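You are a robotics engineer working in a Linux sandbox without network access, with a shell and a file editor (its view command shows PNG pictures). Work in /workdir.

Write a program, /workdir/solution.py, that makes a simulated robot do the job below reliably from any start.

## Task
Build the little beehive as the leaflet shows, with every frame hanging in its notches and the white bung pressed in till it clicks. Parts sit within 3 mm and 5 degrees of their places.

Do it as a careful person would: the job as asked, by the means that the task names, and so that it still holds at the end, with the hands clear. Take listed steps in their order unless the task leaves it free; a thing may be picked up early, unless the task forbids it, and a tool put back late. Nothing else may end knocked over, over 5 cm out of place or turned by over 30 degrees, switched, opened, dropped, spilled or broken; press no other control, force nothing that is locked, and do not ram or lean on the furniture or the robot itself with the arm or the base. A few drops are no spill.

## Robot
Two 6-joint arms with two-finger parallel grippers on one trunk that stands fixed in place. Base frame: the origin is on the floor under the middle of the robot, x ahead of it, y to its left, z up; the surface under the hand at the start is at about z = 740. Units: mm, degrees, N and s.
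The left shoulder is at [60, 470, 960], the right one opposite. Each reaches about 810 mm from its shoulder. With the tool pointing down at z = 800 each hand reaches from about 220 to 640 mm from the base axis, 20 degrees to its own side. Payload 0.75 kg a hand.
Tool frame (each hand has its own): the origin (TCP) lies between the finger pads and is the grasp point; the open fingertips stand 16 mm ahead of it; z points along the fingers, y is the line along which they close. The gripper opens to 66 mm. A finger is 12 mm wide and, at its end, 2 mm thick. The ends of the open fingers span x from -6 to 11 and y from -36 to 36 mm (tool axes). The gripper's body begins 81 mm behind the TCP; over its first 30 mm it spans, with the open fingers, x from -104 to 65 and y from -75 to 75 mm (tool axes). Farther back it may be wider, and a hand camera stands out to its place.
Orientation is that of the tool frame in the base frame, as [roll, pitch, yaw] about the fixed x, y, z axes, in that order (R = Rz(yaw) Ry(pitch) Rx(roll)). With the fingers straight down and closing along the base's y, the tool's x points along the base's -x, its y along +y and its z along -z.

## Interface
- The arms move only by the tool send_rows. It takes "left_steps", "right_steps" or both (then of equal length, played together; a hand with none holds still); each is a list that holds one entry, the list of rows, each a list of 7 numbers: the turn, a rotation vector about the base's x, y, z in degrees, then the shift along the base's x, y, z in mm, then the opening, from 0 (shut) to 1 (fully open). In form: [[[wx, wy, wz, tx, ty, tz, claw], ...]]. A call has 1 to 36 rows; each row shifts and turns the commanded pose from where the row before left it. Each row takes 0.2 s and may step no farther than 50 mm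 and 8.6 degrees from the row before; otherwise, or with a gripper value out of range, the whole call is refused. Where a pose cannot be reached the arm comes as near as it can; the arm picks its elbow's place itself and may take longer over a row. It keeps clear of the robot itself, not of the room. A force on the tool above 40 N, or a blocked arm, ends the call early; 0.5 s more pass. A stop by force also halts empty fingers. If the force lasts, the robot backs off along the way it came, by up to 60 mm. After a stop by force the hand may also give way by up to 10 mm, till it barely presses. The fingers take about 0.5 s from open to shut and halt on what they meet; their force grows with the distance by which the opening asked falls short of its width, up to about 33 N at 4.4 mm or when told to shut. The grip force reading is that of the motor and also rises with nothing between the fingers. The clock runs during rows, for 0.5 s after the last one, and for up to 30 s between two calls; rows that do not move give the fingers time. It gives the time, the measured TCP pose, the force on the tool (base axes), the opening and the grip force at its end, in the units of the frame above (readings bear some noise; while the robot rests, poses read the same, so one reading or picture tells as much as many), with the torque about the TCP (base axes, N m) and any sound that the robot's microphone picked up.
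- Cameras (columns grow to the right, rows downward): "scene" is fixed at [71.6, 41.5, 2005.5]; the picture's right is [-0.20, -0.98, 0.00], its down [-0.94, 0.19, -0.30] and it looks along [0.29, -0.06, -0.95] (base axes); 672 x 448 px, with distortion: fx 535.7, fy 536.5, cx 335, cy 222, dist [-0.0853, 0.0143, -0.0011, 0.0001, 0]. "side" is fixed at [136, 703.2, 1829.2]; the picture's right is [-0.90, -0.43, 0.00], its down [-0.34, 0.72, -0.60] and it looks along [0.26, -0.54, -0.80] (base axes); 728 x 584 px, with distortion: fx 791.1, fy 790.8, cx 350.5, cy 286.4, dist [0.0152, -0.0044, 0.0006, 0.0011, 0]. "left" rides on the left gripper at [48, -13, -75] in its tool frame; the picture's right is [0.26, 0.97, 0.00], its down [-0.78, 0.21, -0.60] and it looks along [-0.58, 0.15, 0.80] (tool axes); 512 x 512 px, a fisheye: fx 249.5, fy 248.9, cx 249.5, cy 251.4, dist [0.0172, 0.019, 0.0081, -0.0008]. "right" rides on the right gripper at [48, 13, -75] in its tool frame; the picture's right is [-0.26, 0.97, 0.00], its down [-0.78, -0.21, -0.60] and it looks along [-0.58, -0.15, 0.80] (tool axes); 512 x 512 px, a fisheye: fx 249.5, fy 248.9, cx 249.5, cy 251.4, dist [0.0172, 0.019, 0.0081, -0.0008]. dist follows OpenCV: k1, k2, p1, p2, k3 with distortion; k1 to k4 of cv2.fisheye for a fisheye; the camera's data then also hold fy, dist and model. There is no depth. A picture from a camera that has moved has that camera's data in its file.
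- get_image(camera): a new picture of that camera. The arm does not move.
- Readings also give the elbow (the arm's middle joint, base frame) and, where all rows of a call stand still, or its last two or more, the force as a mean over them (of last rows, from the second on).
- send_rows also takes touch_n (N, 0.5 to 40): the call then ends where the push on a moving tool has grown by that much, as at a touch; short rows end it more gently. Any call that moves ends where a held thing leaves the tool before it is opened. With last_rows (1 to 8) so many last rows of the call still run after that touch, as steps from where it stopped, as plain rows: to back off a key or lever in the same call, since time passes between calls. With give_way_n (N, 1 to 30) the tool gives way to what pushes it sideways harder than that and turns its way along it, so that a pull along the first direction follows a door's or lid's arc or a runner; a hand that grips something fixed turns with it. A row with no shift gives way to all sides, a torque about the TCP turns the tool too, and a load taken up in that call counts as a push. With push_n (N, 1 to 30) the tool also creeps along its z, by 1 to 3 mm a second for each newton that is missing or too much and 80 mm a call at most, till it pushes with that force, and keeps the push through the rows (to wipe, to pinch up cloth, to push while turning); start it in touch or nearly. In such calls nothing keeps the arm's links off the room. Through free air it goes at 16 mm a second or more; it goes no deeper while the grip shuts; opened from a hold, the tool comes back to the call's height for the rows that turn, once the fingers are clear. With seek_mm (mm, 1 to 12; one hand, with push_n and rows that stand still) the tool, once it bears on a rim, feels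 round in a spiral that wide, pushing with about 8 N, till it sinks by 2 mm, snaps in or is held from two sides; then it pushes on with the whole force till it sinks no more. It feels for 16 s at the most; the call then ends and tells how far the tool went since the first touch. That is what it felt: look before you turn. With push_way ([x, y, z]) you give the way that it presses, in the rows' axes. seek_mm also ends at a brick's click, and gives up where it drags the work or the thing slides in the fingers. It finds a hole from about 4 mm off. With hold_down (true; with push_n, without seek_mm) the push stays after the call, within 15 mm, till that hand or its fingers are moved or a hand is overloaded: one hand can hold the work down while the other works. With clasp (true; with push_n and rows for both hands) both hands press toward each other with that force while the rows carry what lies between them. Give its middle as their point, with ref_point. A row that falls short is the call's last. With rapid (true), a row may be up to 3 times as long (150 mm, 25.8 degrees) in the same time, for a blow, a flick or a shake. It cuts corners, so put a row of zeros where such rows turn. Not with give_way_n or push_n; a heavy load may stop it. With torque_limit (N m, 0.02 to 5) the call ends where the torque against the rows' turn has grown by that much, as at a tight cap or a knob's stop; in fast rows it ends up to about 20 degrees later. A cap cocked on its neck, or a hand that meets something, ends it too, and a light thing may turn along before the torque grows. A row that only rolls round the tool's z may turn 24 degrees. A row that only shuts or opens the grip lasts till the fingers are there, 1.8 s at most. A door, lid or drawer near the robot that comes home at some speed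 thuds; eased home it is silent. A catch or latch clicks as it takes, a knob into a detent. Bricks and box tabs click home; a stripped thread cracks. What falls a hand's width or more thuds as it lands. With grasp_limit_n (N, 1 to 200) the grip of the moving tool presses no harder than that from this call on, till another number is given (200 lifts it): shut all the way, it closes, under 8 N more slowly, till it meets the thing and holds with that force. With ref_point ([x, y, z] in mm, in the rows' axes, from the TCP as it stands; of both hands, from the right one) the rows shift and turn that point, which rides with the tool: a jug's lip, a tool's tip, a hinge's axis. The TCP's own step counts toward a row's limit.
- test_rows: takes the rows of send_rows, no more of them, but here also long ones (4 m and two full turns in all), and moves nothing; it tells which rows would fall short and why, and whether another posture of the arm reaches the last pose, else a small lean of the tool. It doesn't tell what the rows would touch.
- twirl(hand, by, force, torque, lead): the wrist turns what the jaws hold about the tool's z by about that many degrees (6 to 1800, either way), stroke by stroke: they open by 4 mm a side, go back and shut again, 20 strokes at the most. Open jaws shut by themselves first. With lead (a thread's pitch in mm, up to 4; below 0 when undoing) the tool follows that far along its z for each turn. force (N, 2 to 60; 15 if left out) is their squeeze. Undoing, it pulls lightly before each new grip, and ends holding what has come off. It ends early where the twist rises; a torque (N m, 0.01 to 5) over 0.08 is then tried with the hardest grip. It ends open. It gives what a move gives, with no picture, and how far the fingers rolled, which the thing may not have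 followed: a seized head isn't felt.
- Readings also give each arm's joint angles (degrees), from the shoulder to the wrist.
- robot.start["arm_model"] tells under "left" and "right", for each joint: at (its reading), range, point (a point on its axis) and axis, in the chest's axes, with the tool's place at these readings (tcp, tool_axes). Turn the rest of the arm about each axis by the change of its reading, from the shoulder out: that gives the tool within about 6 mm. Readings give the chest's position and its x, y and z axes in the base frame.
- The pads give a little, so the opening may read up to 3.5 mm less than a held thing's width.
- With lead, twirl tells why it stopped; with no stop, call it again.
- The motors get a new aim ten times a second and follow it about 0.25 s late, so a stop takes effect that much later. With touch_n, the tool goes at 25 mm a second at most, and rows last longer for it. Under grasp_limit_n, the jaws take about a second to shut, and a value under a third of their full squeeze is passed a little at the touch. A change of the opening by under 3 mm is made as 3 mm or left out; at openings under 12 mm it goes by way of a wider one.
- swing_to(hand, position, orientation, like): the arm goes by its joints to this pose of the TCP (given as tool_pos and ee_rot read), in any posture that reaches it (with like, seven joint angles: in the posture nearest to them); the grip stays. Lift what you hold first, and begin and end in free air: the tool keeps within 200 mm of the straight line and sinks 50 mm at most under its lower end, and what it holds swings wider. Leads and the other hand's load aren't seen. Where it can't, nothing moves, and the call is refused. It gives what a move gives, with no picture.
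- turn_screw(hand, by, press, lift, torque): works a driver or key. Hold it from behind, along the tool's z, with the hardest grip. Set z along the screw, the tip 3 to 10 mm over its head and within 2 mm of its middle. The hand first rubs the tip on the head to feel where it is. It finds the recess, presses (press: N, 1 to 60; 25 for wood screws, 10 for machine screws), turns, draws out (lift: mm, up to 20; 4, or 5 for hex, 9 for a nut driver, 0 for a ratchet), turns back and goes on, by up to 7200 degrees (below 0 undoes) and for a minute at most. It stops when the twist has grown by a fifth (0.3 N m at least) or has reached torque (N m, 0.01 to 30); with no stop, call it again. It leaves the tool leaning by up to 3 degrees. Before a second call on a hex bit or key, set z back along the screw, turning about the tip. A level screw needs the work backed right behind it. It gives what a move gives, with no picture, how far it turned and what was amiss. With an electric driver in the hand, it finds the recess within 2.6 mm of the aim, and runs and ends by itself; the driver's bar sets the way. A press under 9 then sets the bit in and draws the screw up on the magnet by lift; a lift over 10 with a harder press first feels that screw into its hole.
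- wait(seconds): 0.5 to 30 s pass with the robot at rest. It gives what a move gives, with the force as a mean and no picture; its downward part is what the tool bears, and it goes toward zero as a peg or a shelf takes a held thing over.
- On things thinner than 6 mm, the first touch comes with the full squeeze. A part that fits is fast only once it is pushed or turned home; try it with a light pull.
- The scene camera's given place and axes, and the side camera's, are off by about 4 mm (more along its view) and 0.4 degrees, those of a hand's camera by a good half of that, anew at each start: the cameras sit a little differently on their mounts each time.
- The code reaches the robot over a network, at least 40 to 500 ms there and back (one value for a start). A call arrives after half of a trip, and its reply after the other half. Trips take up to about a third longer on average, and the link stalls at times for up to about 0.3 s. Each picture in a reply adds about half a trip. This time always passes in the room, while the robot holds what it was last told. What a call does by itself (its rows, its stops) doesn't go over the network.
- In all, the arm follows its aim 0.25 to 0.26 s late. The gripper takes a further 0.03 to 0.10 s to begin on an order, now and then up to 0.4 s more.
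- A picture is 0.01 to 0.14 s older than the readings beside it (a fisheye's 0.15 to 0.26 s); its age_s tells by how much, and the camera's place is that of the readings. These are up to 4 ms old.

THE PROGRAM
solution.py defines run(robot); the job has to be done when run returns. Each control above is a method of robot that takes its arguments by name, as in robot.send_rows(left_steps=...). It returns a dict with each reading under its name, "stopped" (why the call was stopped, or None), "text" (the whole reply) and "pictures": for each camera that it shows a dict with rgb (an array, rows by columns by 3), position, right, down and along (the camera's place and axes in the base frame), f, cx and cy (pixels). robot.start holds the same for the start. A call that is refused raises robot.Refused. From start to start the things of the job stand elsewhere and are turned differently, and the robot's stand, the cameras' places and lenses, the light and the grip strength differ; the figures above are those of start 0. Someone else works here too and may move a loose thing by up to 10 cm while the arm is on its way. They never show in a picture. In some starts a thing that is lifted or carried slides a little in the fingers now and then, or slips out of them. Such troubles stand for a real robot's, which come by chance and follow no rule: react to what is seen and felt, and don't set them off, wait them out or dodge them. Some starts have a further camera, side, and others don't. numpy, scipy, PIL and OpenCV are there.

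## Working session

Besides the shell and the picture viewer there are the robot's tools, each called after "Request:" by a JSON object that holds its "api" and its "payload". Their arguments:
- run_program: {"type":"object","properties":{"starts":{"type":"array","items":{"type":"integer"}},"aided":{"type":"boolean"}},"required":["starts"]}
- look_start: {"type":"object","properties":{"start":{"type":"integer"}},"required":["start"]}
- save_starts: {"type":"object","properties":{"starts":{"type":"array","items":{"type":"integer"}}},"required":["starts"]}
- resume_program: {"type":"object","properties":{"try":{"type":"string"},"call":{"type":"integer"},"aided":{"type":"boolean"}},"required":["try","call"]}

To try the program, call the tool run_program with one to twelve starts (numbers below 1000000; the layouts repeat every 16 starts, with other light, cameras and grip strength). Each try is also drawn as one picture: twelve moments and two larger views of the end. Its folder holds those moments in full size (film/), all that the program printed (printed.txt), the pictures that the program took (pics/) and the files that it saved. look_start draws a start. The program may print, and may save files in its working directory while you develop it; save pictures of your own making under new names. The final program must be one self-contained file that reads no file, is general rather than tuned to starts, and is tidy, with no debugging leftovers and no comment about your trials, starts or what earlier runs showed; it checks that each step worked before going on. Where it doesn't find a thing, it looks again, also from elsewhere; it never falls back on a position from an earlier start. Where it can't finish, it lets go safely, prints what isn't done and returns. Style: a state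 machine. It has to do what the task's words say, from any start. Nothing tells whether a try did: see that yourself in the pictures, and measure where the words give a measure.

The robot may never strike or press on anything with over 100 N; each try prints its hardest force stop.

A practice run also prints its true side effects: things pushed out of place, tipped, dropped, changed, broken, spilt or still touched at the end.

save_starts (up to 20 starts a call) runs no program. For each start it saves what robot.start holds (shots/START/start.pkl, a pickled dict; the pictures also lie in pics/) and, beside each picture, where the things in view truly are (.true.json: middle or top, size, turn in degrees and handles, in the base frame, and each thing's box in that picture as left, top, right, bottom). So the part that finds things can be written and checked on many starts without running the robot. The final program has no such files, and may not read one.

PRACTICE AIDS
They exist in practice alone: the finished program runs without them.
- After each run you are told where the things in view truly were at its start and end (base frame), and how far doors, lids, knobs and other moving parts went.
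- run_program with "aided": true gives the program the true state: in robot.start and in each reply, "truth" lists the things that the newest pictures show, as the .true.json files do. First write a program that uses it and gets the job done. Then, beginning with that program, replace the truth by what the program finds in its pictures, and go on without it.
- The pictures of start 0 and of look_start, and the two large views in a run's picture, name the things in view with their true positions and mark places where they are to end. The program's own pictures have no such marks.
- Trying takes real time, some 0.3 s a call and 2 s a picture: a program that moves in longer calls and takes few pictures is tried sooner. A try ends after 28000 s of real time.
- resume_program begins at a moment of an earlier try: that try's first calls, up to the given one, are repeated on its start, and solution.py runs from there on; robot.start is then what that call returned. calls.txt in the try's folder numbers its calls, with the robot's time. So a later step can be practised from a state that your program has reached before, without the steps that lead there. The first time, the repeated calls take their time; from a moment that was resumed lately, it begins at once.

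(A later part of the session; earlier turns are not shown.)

```bash
cd /workdir && wc src/*.py && ls runs/017_start69 | head -50 && cat dev/lg && cat dev/tail.py
```

```text
    88    345   2315 src/a_base.py
   192   1310  10250 src/b_kit.py
   160    855   6834 src/c_belief.py
   301   1947  16915 src/d_sight.py
   137    914   8378 src/e_find.py
   244   1604  13158 src/f_arm.py
   149   1089   7831 src/g_grips.py
   162    960   8451 src/h_plan.py
   294   1727  16345 src/i_bench.py
   148    833   7263 src/j_hands.py
   342   1800  17661 src/k_job.py
  2217  13384 115401 total
calibrate0004.pkl
calls.txt
carry0036.pkl
carry0107.pkl
carry0191.pkl
carry0271.pkl
carry0321.pkl
carry0381.pkl
carry0448.pkl
carry0513.pkl
carry0572.pkl
carry0613.pkl
carry0657.pkl
carry0697.pkl
carry0739.pkl
carry0800.pkl
carry0828.pkl
check0064.pkl
check0149.pkl
check0232.pkl
check0302.pkl
check0350.pkl
check0430.pkl
check0492.pkl
check0550.pkl
check0592.pkl
check0638.pkl
check0680.pkl
check0719.pkl
check0781.pkl
check0855.pkl
choose0019.pkl
choose0066.pkl
choose0089.pkl
choose0152.pkl
choose0172.pkl
choose0235.pkl
choose0256.pkl
choose0305.pkl
choose0353.pkl
choose0369.pkl
choose0433.pkl
choose0495.pkl
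choose0553.pkl
choose0595.pkl
choose0641.pkl
choose0683.pkl
choose0722.pkl
choose0784.pkl
choose0858.pkl
#!/usr/bin/env python3
# lg run [from to [all]] : summary, or the lines of a range
import sys,re,glob
for d in sorted(glob.glob(f'/workdir/runs/{sys.argv[1]}')):
    L=[re.sub(r' +',' ',l.rstrip()).replace('[ ','[') for l in open(d+'/log.txt')]
    if len(sys.argv)>2:
        for l in L:
            m=re.match(r'(\d+) t\d+ (.*)',l)
            if m and int(sys.argv[2])<=int(m[1])<=int(sys.argv[3]) and (len(sys.argv)>4 or 'look' not in l) and "{'stops so" not in l: print(m[1],re.sub(r'(?<![\d])0\.','.',m[2]).replace('steer ','').replace('miss ','')[:170])
        continue
    o=d.split('/')[-1]+':';z=None;c=0
    for l in L:
        w=l.split()
        if len(w)<3 or not w[0].isdigit():
            if 'Error' in l and 'enough' not in l: o+=' !!'+l
            continue
        if w[2]=='steer': c+=1
        elif w[2] in('==','TROUBLE','CHECK','BADFIND','END'):
            if c: o+=f'x{c}';c=0
            if w[2]=='==' and w[3]=='take': o+=f' {w[0]}:{w[4][:3]}'+('L' if 'left' in w else 'R')+w[w.index('tilt')+1]+('' if w[w.index('lean')+1]=='0' else '/')
            elif w[2]=='==' and w[3] in('slide_hive','set_aside','draw_near','finish','put_back'): o+=f' {w[0]}:{w[3].upper()[:7]}'
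            elif w[2]=='TROUBLE': o+=f' <{w[0]} '+' '.join(w[4:]).replace('stopped: stopped in row','').replace('the ','')[:52]+'>'
            elif w[2]=='BADFIND': o+=f' {w[0]}BADFIND:{w[3]}'
            elif w[2]=='END': o+=f' END {w[0]} {w[1]} cpu{float(w[4]):.0f}'
    print(o)

# ---- development aids
import pickle,time,os,traceback
LOG=open('log.txt','w');REC=[None]
np.set_printoptions(suppress=True,linewidth=200,precision=1,floatmode='fixed')
def log(*a): print('%d t%.0f'%(REC[0].n,REC[0].t),*[round(float(x),2) if isinstance(x,(float,np.floating)) else x for x in a],file=LOG,flush=True)
TRUE={'hive floor':('floor',(-20,0,69)),'notched side wall':('side wall',(0,0,50)),'end wall':('end wall',(0,0,50)),'entrance wall':('entrance wall',(0,-4,50)),'wax frame':('frame',(0,0,-42.5)),'queen excluder':('excluder',(0,0,-49)),'candy feeder':('feeder',(0,0,42)),'entrance gate':('gate',(0,-10,26)),'crown board':('crown board',(0,0,11)),'hive roof':('roof',(0,0,28)),'feed hole bung':('bung',(0,0,10)),'small parts block':('block',(0,0,13)),'slotted board':('rack',(0,0,10)),'frame cradle':('cradle',(0,0,51))}
class Rec:
    def __init__(s,robot):
        s.robot=robot;s.start=robot.start;s.Refused=robot.Refused;s.n=0;s.t=0;s.truth=robot.start.get('truth');s.f=open('rec.pkl','wb');pickle.dump(('start',{},robot.start),s.f);REC[0]=s
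    def __getattr__(s,name):
        def call(**kw):
            try: r=getattr(s.robot,name)(**kw)
            except s.Refused as e:
                log('REFUSED',name,e);pickle.dump((name,kw,str(e)),s.f);s.n+=1;raise
            s.n+=1;s.t=r.get('time',s.t);s.truth=r.get('truth',s.truth);pickle.dump((name,kw,r),s.f);s.f.flush()
            odd={k:v for k,v in r.items() if v and not k.startswith(('left_','right_','chest','left joints','right joints')) and k not in ('time','text','truth','pictures','stops so far')}
            if odd: log('   >>',odd)
            return r
        return call
def true_poses(kind):
    return [(at(*t['centre'],t['yaw'])@pose(-np.array(TRUE[t['name']][1])),t) for t in REC[0].truth or [] if TRUE.get(t['name'],[0])[0]==kind]
def dev_true(body):
    c=true_poses(body.kind);h=true_poses('floor')
    if not c or not h: return ''
    T,t=min(c,key=lambda v:norm((v[0]-body.pose)[:3,3]))
    if body.kind=='floor': return f"TRUE {t['centre']} {t['yaw']} tilt {t['tilt']}"
    m=TRUE[t['name']][1];return f"T-B {apply(inverse(h[0][0])@T,m)-apply(inverse(JOB[0].hive.pose)@body.pose,m)} tilt {t['tilt']}"
def tw(T): return np.r_[T[:3,3],turn_of(T)]
def dev_find(root,results):
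    c=true_poses(root.kind) or [(T@inverse(L),t) for k,L in STANDS.get(root.kind,[])[-1:] for T,t in true_poses(k)]
    if c and results:
        d=tw(inverse(c[0][0])@max(results,key=lambda r:r[0])[1]@rest_pose(root.kind));d[5]=0 if root.kind=='bung' else wrap(2*d[5])/2 if root.kind in('roof','feeder','crown board') else d[5]
        if norm(d[:2])>28 or abs(d[5])>14:
            log('BADFIND',root.kind,[round(float(r[0]),2) for r in results],d)
    return results
def dev_match(bench,*pictures):
    log('  look',' '.join(f'{k}{v.match:.1f}' for p in pictures for k,v in bench.cameras.items() if v is p.camera).replace('0.','.'),' '.join(f'{b.kind[:3]}{b.match:.1f}'.replace('0.','.') for b in bench.besides() if b.shown))
class Pk(pickle.Pickler):
    def persistent_id(s,o):
        if isinstance(o,type) and o.__name__ in globals() and globals()[o.__name__] is o: return ('class',o.__name__)
        if isinstance(o,Shape): return ('shape',[k for k in MODELS if shape_of(k) is o][0])
        if isinstance(o,Seat) and o in LEAFLET: return ('seat',LEAFLET.index(o))
        if o is REC[0]: return ('robot',0)
def dev_snap(J,tag):
    f=f'{tag}{REC[0].n:04d}.pkl'
    if isinstance(REC[0],Rec) and not os.path.exists(f): Pk(open(f,'wb')).dump(J)
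STOP=[14];NTR=[0]
JOB=[0]
def dev_state(J,state):
    JOB[0]=J;dev_snap(J,state.__name__)
    w=J.way
    log('==',state.__name__,J.part and J.part.kind,f'{w.arm.side} grip {w.grip.tool[:3,3]} tilt {np.degrees(np.arccos(-w.grip.tool[2,2])):.0f} lean {w.lean} slide {w.slide} cost {w.cost:.1f}' if state.__name__=='take' else '')
def dev_trouble(J,t):
    log('TROUBLE',t);NTR[0]+=1
    if NTR[0]>=STOP[0]: raise RuntimeError('enough')
def dev_plan(J,total,steps): log('plan %.0f'%total,stand_of(J.hive.pose),' '.join('%s->(%.0f,%.0f,%.0f)'%(s.seat.kind[:3],*r[-1]) for s,r in zip(steps,J.routes) if len(r)>1))
def dev_steer(J,arm,goal):
    p=arm.load
    if p: log('  steer z%.0f'%(goal[2,3]-TABLE_Z-J.way.place[2,3]%TABLE_Z),'miss',tw(inverse(goal)@p.pose),'hand',tw(inverse(PAD)@p.local@J.way.grip.tool@PAD)[[0,2,4]],'Fz',arm.force[2],dev_true(p))
    else: log('  press',(arm.tool.pose@PAD-goal@PAD)[:3,3],arm.force,dev_true(J.part))
def dev_slide(J,arm,body,grip,goal): log('  slide miss',tw(inverse(goal)@body.pose)[[0,1,5]],'grip',tw(inverse(body.pose@pose((grip.tool@PAD)[:3,3]))@arm.tool.pose@inverse(grip.tool)@pose((grip.tool@PAD)[:3,3])),'w',arm.width,'F',arm.force,'agree',J.agreement(body))
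def dev_check(J,p): log('CHECK',p.kind,tw(inverse(J.way.place)@p.local),dev_true(p))
class Up(pickle.Unpickler):
    def persistent_load(s,p): return {'class':lambda n:globals()[n],'shape':shape_of,'seat':LEAFLET.__getitem__,'robot':lambda _:REC[0]}[p[0]](p[1])
def resumed(robot):
    import glob
    R=Rec(robot);t=robot.start.get('time',0)
    if not t and 'scene' in robot.start.get('pictures',{}) and 'left' in robot.start['pictures']: return Job(R)
    key=lambda r:[np.round(p['position'],0).tolist() for p in r.get('pictures',{}).values()]
    f=open('/workdir/dev/resume.txt').read().split()[0]
    J=Up(open('/workdir/runs/'+f+'.pkl','rb')).load();R.n=int(f[-4:]);state=getattr(J,f.split('/')[1][:-4])
    log('RESUMED',f)
    orig=Job.survey
    def survey(s): Job.survey=orig;return state
    Job.survey=survey
    return J
def run(robot):
    try: resumed(robot).run()
    except Exception: log(traceback.format_exc())
    log('END cpu',time.process_time())
```

```bash
cd /workdir/src && cat a_base.py f_arm.py g_grips.py
```

```text
"""Builds the little beehive with two arms, in the order of its leaflet.

Pictures are matched against box models of the kit. One Kalman filter holds where every part is and how far the
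arms and cameras are from their readings. The hive is slid over the table to where an arm can reach the next seat,
each part is steered into its seat by sight, and it is checked there before the next one is taken.
Units: mm, degrees, N.
"""
import collections
import functools
import itertools

import cv2
import numpy as np
from scipy import linalg, ndimage, sparse
from scipy.sparse import csgraph
from scipy.spatial.transform import Rotation

norm = np.linalg.norm


# ---------------------------------------------------------------------------------------------------- geometry

def pose(shift=(0, 0, 0), turn=(0, 0, 0)):
    """The 4 x 4 pose with this position and this rotation vector."""
    T = np.eye(4)
    T[:3, :3] = cv2.Rodrigues(np.radians(np.array(turn, float)))[0]
    T[:3, 3] = shift
    return T


def at(x=0, y=0, z=0, yaw=0):
    return pose((x, y, z), (0, 0, yaw))


def turned(x=0, y=0, z=0):
    return pose(turn=(x, y, z))


def inverse(T):
    back = np.eye(4)
    back[:3, :3] = T[:3, :3].T
    back[:3, 3] = -T[:3, 3] @ T[:3, :3]
    return back


def apply(T, points):
    return np.asarray(points, float) @ T[:3, :3].T + T[:3, 3]


def turn_of(T):
    return np.degrees(Rotation.from_matrix(T[:3, :3]).as_rotvec())


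def yaw_of(T):
    return np.degrees(np.arctan2(T[1, 0], T[0, 0]))


def flat(T, height):
    return at(*T[:2, 3], height, yaw_of(T))


def wrap(angle):
    return (angle + 180) % 360 - 180


def unit(v):
    return v / (norm(v, axis=-1, keepdims=True) + 1e-12)


def between(A, B, part):
    """The pose that lies this part of the way from A to B."""
    step = inverse(A) @ B
    return A @ pose(part * step[:3, 3], part * turn_of(step))


def apart(A, B):
    """Distance and angle between two poses."""
    step = inverse(A) @ B
    return norm(step[:3, 3]), norm(turn_of(step))


def adjoint(T):
    """Takes a small shift and turn in the axes of T to the same motion in the outer axes."""
    x, y, z = np.radians(T[:3, 3])
    A = np.zeros((6, 6))
    A[:3, :3] = A[3:, 3:] = T[:3, :3]
    A[:3, 3:] = np.array([[0, -z, y], [z, 0, -x], [-y, x, 0]]) @ T[:3, :3]
    return A


# ---------------------------------------------------------------------------------------------------- arms

class Setback(Exception):
    """A step did not work as meant."""


class Lost(Setback):
    """A thing that the job needs can't be found or taken."""


FULL_OPENING = 66.0
FINGERTIP = np.array([3.4, 0, 15.7])
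PAD = pose(FINGERTIP - (0, 0, 8))
# Cuts through a finger: z, x from, x to, how far the inner face stands back, how far the outer one stands out.
FINGER_CUTS = np.array([(-73, -23, 22, 5, 29), (-51, -29, 28, 4, 26), (-34, -22, 19, 3, 23), (-16, -15, 15, 2, 16.5),
                        (0, -8, 11, 1, 8.5), (15.8, -2, 9, 0, 2)])
MODELS['hand'] = [box('robot', (-40, 24), 78, (-104, -73)), box('robot', (-40, 24), 45, (-230, -104)),
                  box('robot', (-116, -40), 23, (-138, -96)), box('robot', (24, 64), 24, (-92, -72)),
                  box('robot', 26, 32, (-73, -34)), box('robot', 16, 22, (-34, -8)), box('robot', (-6, 10), 12, (-8, 16))]


@functools.lru_cache(None)
def skin(kind, step=9):
    """Points all over a model, to test it against others."""
    shape, points = shape_of(kind), []
    for middle, half, is_round in zip(shape.middle, shape.half, shape.round):
        grid = np.array(list(itertools.product(*(np.linspace(-1, 1, int(2 * h / step) + 2) for h in half))))
        grid = grid[abs(grid).max(1) == 1]
        if is_round:
            grid[:, :2] /= np.maximum(norm(grid[:, :2], axis=1, keepdims=True), 1)
        points.append(middle + half * grid)
    return np.vstack(points)


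@functools.lru_cache(None)
def hand_skin(opening):
    """Points all over the gripper at this opening, in the tool's axes."""
    body = skin('hand', 16)
    points = list(body[body[:, 2] < -70])
    for z in np.r_[np.linspace(15.8, -10, 9), np.linspace(-16, -70, 9)]:
        low, high, inner, outer = (np.interp(z, FINGER_CUTS[:, 0], column) for column in FINGER_CUTS.T[1:])
        across = [(x, outer) for x in np.linspace(low, high, int((high - low) / 6) + 2)]
        across += itertools.product((low, high), np.linspace(inner, outer, int((outer - inner) / 6) + 2)[:-1])
        points += [(x, side * (opening / 2 + y), z) for x, y in across for side in (-1, 1)]
    return np.array(points)


def tool_pose(tip, yaw, tilt):
    """The tool with its fingertips here, pointing down and tilted toward the yaw, its camera underneath."""
    return at(*tip, yaw) @ turned(y=180 - tilt) @ pose(-FINGERTIP)


class Arm:
    """One arm. It is steered by joint angles, with the lead that each joint's friction asks for."""
    WOBBLE = np.array([0.25, 0.25, 0.25, 0.08, 0.08, 0.08])
    STICKY = np.array([0, 1, 1, 0, 0, 0])

    def __init__(self, robot, trunk, side):
        self.robot, self.side, belief = robot, side, trunk.belief
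        self.shoulder = Frame(belief, trunk, pose(SHOULDER[side]), (3, 2, 2, 0.4, 0.4, 0.01))
        self.joints = Joints(belief, self.shoulder)
        self.tool = Frame(belief, self.joints, np.eye(4), self.WOBBLE)
        self.camera = Camera(belief, self.tool, CAMERA_MOUNT[side], (2.5, 2.5, 2.5, 0.25, 0.25, 0.25))
        self.opening, self.load = FULL_OPENING, None
        self.parked = np.array([20 if side == 'left' else -20, -15, 100, 0, 75, 0])
        self.command, self.command_known = None, False
        self.learnt, self.drift, self.urge = np.zeros((2, 6)), np.zeros(6), np.zeros(6)
        self.clicks, self.calibrated = 0, False
        self.note(robot.start)

    def note(self, reply):
        turn = Rotation.from_euler('xyz', reply[self.side + '_ee_rot'], degrees=True).as_rotvec(degrees=True)
        self.read(pose(reply[self.side + '_tool_pos'], turn))
        self.width, self.force = reply[self.side + '_gripper_width'], np.array(reply[self.side + '_contact_force'])
        self.clicks += any(sound in str(reply.get('heard')) for sound in ('snap', 'click'))
        return reply

    def read(self, T):
        q = joints_for(inverse(pose(SHOULDER[self.side])) @ T)
        kept = np.exp(-abs(q - self.joints.reading).max() / 4)
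        P, slot = self.tool.belief.covariance, self.tool.slot
        P[slot] *= kept
        P[:, slot] *= kept
        self.tool.local = between(np.eye(4), self.tool.local, kept)
        self.tool.loosen(self.WOBBLE * np.sqrt(1 - kept ** 2))
        self.joints.read(q)

    def as_read(self, q):
        return pose(SHOULDER[self.side]) @ links(q)[-1]

    def pose_at(self, q):
        return self.shoulder.pose @ links(q + self.joints.error)[-1] @ self.tool.local

    def spine(self):
        """Points along the arm, from the shoulder to the tool."""
        joints = apply(self.shoulder.pose, [T[:3, 3] for T in links(self.joints.reading)])
        return np.linspace(joints[:-1], joints[1:], 6).reshape(-1, 3)

    def posture(self, T):
        """The readings at which the tool truly has these poses."""
        return joints_for(inverse(self.shoulder.pose) @ T @ inverse(self.tool.local)) - self.joints.error

    def burden(self, q):
        """A measure of the torque that the arm and its load put on the shoulder."""
        elbow, wrist = UPPER_ARM * np.sin(np.radians(q[1] + ELBOW_SET)), FOREARM * np.sin(np.radians(q[1] + q[2]))
        load = WEIGHT.get(self.load.kind, 0) if self.load else 0
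        return 2.9 * elbow + 1.7 * wrist + 0.09 * load * (elbow + wrist + 100)

    def leads(self, q):
        """How far the command must lie from the reading to turn each joint down (row 0) or up (row 1)."""
        return self.learnt + self.drift + np.array([(-0.14, -0.4 - 0.002 * self.burden(q), -0.85, -0.07, -0.18, -0.07),
                                                    (0.14, -0.1, 0, 0.07, 0.18, 0.07)])

    def swing(self, q):
        """Goes to a posture by the robot's own planner, which also sets the command afresh."""
        T = self.as_read(q)
        angles = Rotation.from_matrix(T[:3, :3]).as_euler('xyz', degrees=True)
        mirror = -1 if self.side == 'left' else 1
        like = np.insert(q * (mirror, 1, 1, mirror, 1, mirror), 2, 0)
        self.note(self.robot.swing_to(hand=self.side, position=T[:3, 3].tolist(), orientation=angles.tolist(),
                                      like=like.tolist()))
        self.command, self.command_known, self.urge = T, True, np.zeros(6)

    def send(self, rows):
        rows = [[*map(float, row), self.opening / FULL_OPENING] for row in rows]
        for first in range(0, len(rows), 36):
            reply = self.note(self.robot.send_rows(**{self.side + '_steps': [rows[first:first + 36]]}))
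            trouble = reply['stopped'] or next((key for key in reply if 'out of reach' in key), None)
            if trouble:
                self.command, self.command_known, self.urge = self.as_read(self.joints.reading), False, np.zeros(6)
                raise Setback(f'the {self.side} arm stopped: {trouble}')

    def order(self):
        return joints_for(inverse(pose(SHOULDER[self.side])) @ self.command)

    def rows_to(self, order, step=45):
        """Rows that move the command to these joint angles. A burdened shoulder can lift only slowly."""
        order = np.maximum(order + self.urge, (-180, -180, 23, -180, -180, -180))
        T = self.as_read(order)
        turn, shift = turn_of(T @ inverse(self.command)), (T - self.command)[:3, 3]
        lift = (self.order()[1] - order[1]) / np.interp(self.burden(order), (900, 1400), (5, 1.1))
        count = int(max(norm(shift) / step, norm(turn) / 8.4, lift)) + 1
        self.command = T
        return [np.r_[turn, shift] / count] * count

    def follow(self, postures, urge=None):
        """Passes through postures and comes to rest softly. In touch with something, each joint is urged on
        by so many degrees; in free air the joints' friction is learnt on the way."""
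        start = here = self.joints.reading
        order = self.order() - self.urge
        self.urge = np.zeros(6) if urge is None else urge
        self.drift = self.drift * np.exp(-abs(postures[-1] - start).max() / 15)
        before, last = [start, *postures][-2:]
        way, rows = np.zeros(6, int), []
        for q in (*postures[:-1], 0.7 * last + 0.3 * before, last):
            moves = abs(q - here) > 0.01
            way, here = np.where(moves, np.sign(q - here), way), np.where(moves, q, here)
            lead = np.where(way < 0, *self.leads(q))
            if not rows:
                rows = self.rows_to(np.where(moves, start + lead, order))      # takes up the slack first
            order = np.where(moves, q + lead, order)
            rows += self.rows_to(order)
        hold = order + self.STICKY * abs(way) * 0.6 * (self.leads(last).mean(0) - lead)
        self.send(rows + [np.zeros(6)] * 2 + self.rows_to(order if self.urge.any() else hold))
        surprise = np.clip(order - self.joints.reading - lead, -0.8, 0.8) * abs(way)
        if urge is None:
            self.learnt = self.learnt + 0.12 * surprise * np.array([way < 0, way > 0])
            self.drift = self.drift + 0.5 * surprise

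    def relax(self):
        """Stays where it is and presses on nothing."""
        self.urge = np.zeros(6)
        self.send(self.rows_to(self.joints.reading + self.leads(self.joints.reading).mean(0), 15))

    def line(self, *poses, start=None, spacing=15):
        """Postures along straight lines through true tool poses."""
        path = []
        for A, B in zip((self.tool.pose if start is None else start, *poses), poses):
            distance, angle = apart(A, B)
            path += [between(A, B, part) for part in np.linspace(0, 1, int((distance + 3 * angle) / spacing) + 2)[1:]]
        return self.posture(np.array(path))

    def within_reach(self, T):
        """The pose, drawn level toward the shoulder if it is too far."""
        wrist = apply(T, (0, 0, -HAND)) - self.shoulder.pose[:3, 3]
        excess = norm(wrist[:2]) - np.sqrt(max(597 ** 2 - wrist[2] ** 2, 0))
        return at(*-max(excess, 0) * unit(wrist[:2])) @ T

    def crossings(self, A, B):
        """Two ways from pose A to pose B: one that keeps a load upright, and one straight through the joints."""
        first, last = self.posture(A), self.posture(B)
        change = abs(last - first)
        parts = np.linspace(0, 1, int(max(norm(change[:3] / (4.2, 4.2, 6.5)), norm(change[3:]) / 8)) + 2)
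        straight = first + parts[:, None] * (last - first)
        headings = [wrap(yaw_of(T @ turned(z=90)) - 90 - q[0]) + q[0] for T, q in ((A, first), (B, last))]
        upright = []
        for part, q in zip(parts, straight):
            T = turned(z=np.interp(part, (0, 1), headings)) @ between(turned(z=-headings[0]) @ A, turned(z=-headings[1]) @ B, part)
            T[:3, 3] = apply(self.pose_at(q), (0, 0, -HAND)) + HAND * T[:3, 2]
            upright.append(T)
        return self.posture(np.array(upright)), straight

    def step_to(self, frame, goal):
        """The posture that brings a pose riding with the tool near its goal, sparing the joints that stick most."""
        tolerance = np.array([0.4, 0.4, 1.0, 0.6, 0.6, 0.25])
        miss, options = inverse(frame) @ goal, []
        miss = np.r_[miss[:3, 3], turn_of(miss)] / tolerance
        for shoulder, elbow in itertools.product((0, 1), repeat=2):
            J = adjoint(inverse(frame)) @ self.joints.own_motion() / tolerance[:, None] * (1, shoulder, elbow, 1, 1, 1)
            step = np.linalg.solve(J.T @ J + 0.1 * np.eye(6), J.T @ miss)
            options.append((norm(miss - J @ step) ** 2 + 1.5 * shoulder + 0.8 * elbow, step))
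        return self.joints.reading + min(options, key=lambda option: option[0])[1]

    def guide(self, local, goal, free=True, insist=False, within=0.6):
        """Moves an upright frame that rides with the tool straight to a goal. Insisting adds to the last push."""
        friction = self.learnt, self.drift
        for attempt in range(4 if free else 1):
            frame = self.tool.pose @ local
            (distance, angle), miss = apart(frame, goal), (goal - frame)[:3, 3]
            if attempt and miss[2] < -6:        # something is in the way
                self.learnt, self.drift = friction
                return
            if attempt and norm(miss / (within, within, 2.5)) < 1 and angle < 1:
                return
            path = self.line(goal @ inverse(local), spacing=8) if distance + 3 * angle > 8 else [self.step_to(frame, goal)]
            if strain(np.array(path)).max() > 1.18:
                raise Setback(f'the {self.side} arm is at the end of its reach')
            self.follow(path, None if free else self.urge + insist * (path[-1] - self.joints.reading))

    def push(self, local, goal):
        """Pushes a frame that rides with the tool down on a goal, harder and harder, till something clicks."""
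        for _ in range(20):
            if self.clicks or norm(self.force) > 34:
                return
            self.guide(local, at(z=-3) @ goal, free=False, insist=True)

    def rise(self, height):
        self.follow(self.line(self.within_reach(at(z=height) @ self.tool.pose), spacing=10))

    def open_to(self, opening):
        self.opening = float(np.clip(opening, 0, FULL_OPENING))
        self.send([np.zeros(6)] * 3)


# ---------------------------------------------------------------------------------------------------- seats and grips

Station = collections.namedtuple('Station', 'height within along lean free', defaults=(0, 0, False))


class Seat:
    """A part's place: the poses that count, the stations on the way down to it, how far the part may slide
    home by itself, and the kind of part whose play moves the place."""

    def __init__(self, kind, place, yaws, approach, slide=0, guide=None):
        self.kind, self.axes, self.poses = kind, place, [place @ turned(z=yaw) for yaw in yaws]
        self.approach, self.above, self.slide, self.guide = approach, approach[0].height, slide, guide

    def stations(self, place, slide, side=1):
        """The stations down to where the part is let go, with its poses; a leaning part leads with one side's corner."""
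        side = side if self.approach[0].lean else 1
        return [(s, self.axes @ at(side * s.along, 0, s.height) @ turned(y=side * s.lean) @ inverse(self.axes) @ place)
                for s in [s for s in self.approach if s.height > slide + 4] + [Station(slide, 2.5)]]

    def hive(self):
        """What stands before this part goes in."""
        return [(shape_of('floor'), np.eye(4))] + [(shape_of(s.kind), s.poses[0]) for s in LEAFLET[:LEAFLET.index(self)]]


def in_air(height, within, along=0, lean=0):
    return Station(height, within, along, lean, True)


def corner_first(lean):
    """One corner enters its groove, is moved to the groove's back, and the other corner follows."""
    return [in_air(140, 1.0, -2.5, lean), in_air(127.5, 1.8, -2, lean), in_air(125.5, 1.0, 0.6, lean),
            Station(112, 2.5, 0.5, 0.6 * lean), Station(88, 2.5), Station(45, 2.5)]


EITHER = (0, 180)
LEAFLET = [
    Seat('side wall', at(0, 62, FLOOR_TOP), [0], corner_first(3.5), slide=40),
    Seat('side wall', at(0, -62, FLOOR_TOP), [0], corner_first(3.5), slide=40),
    Seat('end wall', at(107, 0, FLOOR_TOP, -90), EITHER, corner_first(5.5), slide=40),
    Seat('entrance wall', at(-107, 0, FLOOR_TOP, -90), [0], corner_first(5.5), slide=40),
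    Seat('gate', at(-114.5, 0, FLOOR_TOP), [-90],
         [in_air(112, 3, -9), in_air(62, 2, -5, -3), in_air(42, 1.0, -0.5, -3), Station(38, 1.5, 1, -3), Station(26, 2.5, 0.6, -2)],
         slide=12, guide='entrance wall'),
    Seat('feeder', at(77, 0, FLOOR_TOP), EITHER, [in_air(140, 2, -5), in_air(106, 1.2, -5), in_air(70, 2, -2), in_air(11, 0.8)],
         slide=3),
    Seat('excluder', at(EXCLUDER_NOTCH, 0, WALL_TOP), EITHER, [in_air(106, 1.2), in_air(70, 1.8), in_air(13, 0.9)],
         slide=4, guide='side wall'),
    *(Seat('frame', at(x, 0, WALL_TOP), EITHER, [in_air(98, 1.8), in_air(50, 2.5), in_air(13, 0.9)], slide=4, guide='side wall')
      for x in FRAME_NOTCHES),
    Seat('crown board', at(z=WALL_TOP), [0], [in_air(45, 2.5), in_air(31, 1.3), Station(17, 2.5)]),
    Seat('bung', at(HOLE_X, 0, WALL_TOP), range(0, 360, 30), [in_air(35, 2), in_air(10, 0.7)], guide='crown board'),
    Seat('roof', at(z=POST_TOP - 30), EITHER, [in_air(50, 3), in_air(36, 1.6), in_air(5, 1.2)]),
]
# The height at which the free hand's camera aims while a part goes in, and how near it may come.
WATCHING = {'gate': (50, 150), 'crown board': (110, 210), 'roof': (90, 270)}

# Ridges to take a thing by: middle of the top, yaw, width, places along it, depth of the tips, depth per cos(tilt).
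HANDLES = {
    'side wall': [((0, 0, 100), 0, 10, range(-75, 76, 15), 20, 12)],
    'end wall': [((0, 0, 100), 0, 10, range(-40, 41, 10), 12, 12)],
    'entrance wall': [((0, 0, 100), 0, 10, range(-40, 41, 10), 12, 12)],
    'gate': [((0, -9, 51.5), 90, 24, [0], 10, 3)],
    'feeder': [((0, 0, 84), 0, 11, (-5, 0, 5), 10, 3), ((15.5, 0, 84), 90, 2.6, (-20, 20), 12, 3),
               ((-15.5, 0, 84), 90, 2.6, (-20, 20), 12, 3)],
    'excluder': [((0, 0, 0), 90, 8, range(-40, 41, 10), 9, 4)],
    'frame': [((0, 0, 0), 90, 18, range(-40, 41, 10), 8, 3)],
    'crown board': [((0, 0, 21.6), 0, 16, range(-20, 21, 10), 13, 0)],
    'bung': [((0, 0, 19.6), yaw, 30, [0], 9.5, 0) for yaw in range(0, 180, 30)],
    'roof': [((0, 0, 55), 0, 17, range(-20, 21, 5), 15.5, 0)],
    'floor': [((x, y, POST_TOP), yaw, 23.4, (0, 6, 12), 20, 3) for x in (-107, 107) for y in (-62, 62) for yaw in (0, 90)],
}
WEIGHT = {'side wall': 1.0, 'end wall': 0.55, 'entrance wall': 0.55, 'feeder': 0.6, 'crown board': 1.0, 'roof': 3.0,
          'floor': 10.0}
TILTS = (-20, 0, 10, 20, 30, 40, 50, 60, 68)
HOVER = 55


class Grip:
    """Where the tool is in a thing's axes while it holds the thing."""

    def __init__(self, tool, width, cost):
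        self.tool, self.width, self.cost = tool, width, cost

    def room(self, T, obstacles, gap):
        """The gripper's clearance, opened by this gap, while the thing is at T."""
        return clearance(apply(T @ self.tool, hand_skin(round(min(self.width + gap, FULL_OPENING)))), obstacles, 8)


@functools.lru_cache(None)
def grips_of(kind):
    grips = []
    for top, yaw, width, places, depth, more in HANDLES[kind]:
        for side, place, tilt in itertools.product((0, 180), places, TILTS):
            sin, cos = np.sin(np.radians(tilt)), np.cos(np.radians(tilt))
            tool = at(*top, yaw + side) @ tool_pose((place, 0, 5.5 * abs(sin) - depth - more * cos), 0, tilt)
            lever = norm((tool @ PAD)[:2, 3] - (top[:2] if kind == 'floor' else 0)) * WEIGHT.get(kind, 0.4)
            grip = Grip(tool, width, (lever / 50) ** 2 + ((tilt - 15) / 55) ** 2)
            if grip.room(np.eye(4), [(shape_of(kind), np.eye(4))], 5) > 1:
                grips.append(grip)
    return grips


@functools.lru_cache(None)
def ways_into(seat):
    """(grip, the part's pose in the hive, the height at which the fingers let go, cost) for all that fit."""
    ways = []
    for grip, T in itertools.product(grips_of(seat.kind), seat.poses):
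        for slide in np.unique(np.linspace(0, seat.slide, 5 if seat.slide > 10 else 2)):
            room = grip.room(at(z=slide) @ T, seat.hive, 4)
            if room > 1:
                ways.append((grip, T, slide, grip.cost + 0.4 * slide / max(seat.slide, 1) + max(0, 4 - room) / 6))
                break
    return ways


def effort(q):
    """The cost of working in these postures."""
    awkward = strain(q)
    return np.where(awkward < 1, 2 * awkward ** 4, np.inf)


def picks_of(arm, part, obstacles):
    """The cost, and the part's lean, for each grip by which an arm can take a part from where it is.
    A wall that is too far away can be tipped toward the arm in its rack."""
    grips, picks = grips_of(part.kind), {}
    tools = np.array([grip.tool for grip in grips])
    in_rack = part.root.kind == 'rack'
    lift = 25 if in_rack or part.root.kind in ('block', part.kind) else 100
    for lean in (0, -7, 7, -13, 13) if in_rack else (0,):
        T = part.pose @ turned(x=lean)
        costs = np.maximum(*(effort(arm.posture(T @ at(z=z) @ tools)) for z in (0, lift))) / 2 + (lean / 8) ** 2
        for grip, cost in zip(grips, costs):
            if (cost < picks.get(grip, [np.inf])[0] and grip.room(T, obstacles, 12 + 3.5 * abs(lean)) > 1.5
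                    and grip.room(at(z=HOVER) @ T, obstacles, FULL_OPENING) > 6):
                picks[grip] = cost, lean
    return picks


def hooks_of(kind):
    """Grips that are rolled toward either finger: too skew to lift a thing, but good to draw it over the table."""
    hooks = []
    for grip, roll in itertools.product(grips_of(kind), (-30, -20, -10, 0, 10, 20, 30)):
        rise = (grip.width / 2 + 7) * abs(np.sin(np.radians(roll)))
        tool = at(z=rise) @ grip.tool @ pose(FINGERTIP, (roll, 0, 0)) @ pose(-FINGERTIP)
        hooks.append(Grip(tool, grip.width + abs(roll) / 4, grip.cost + (roll / 20) ** 2))
    return hooks
```

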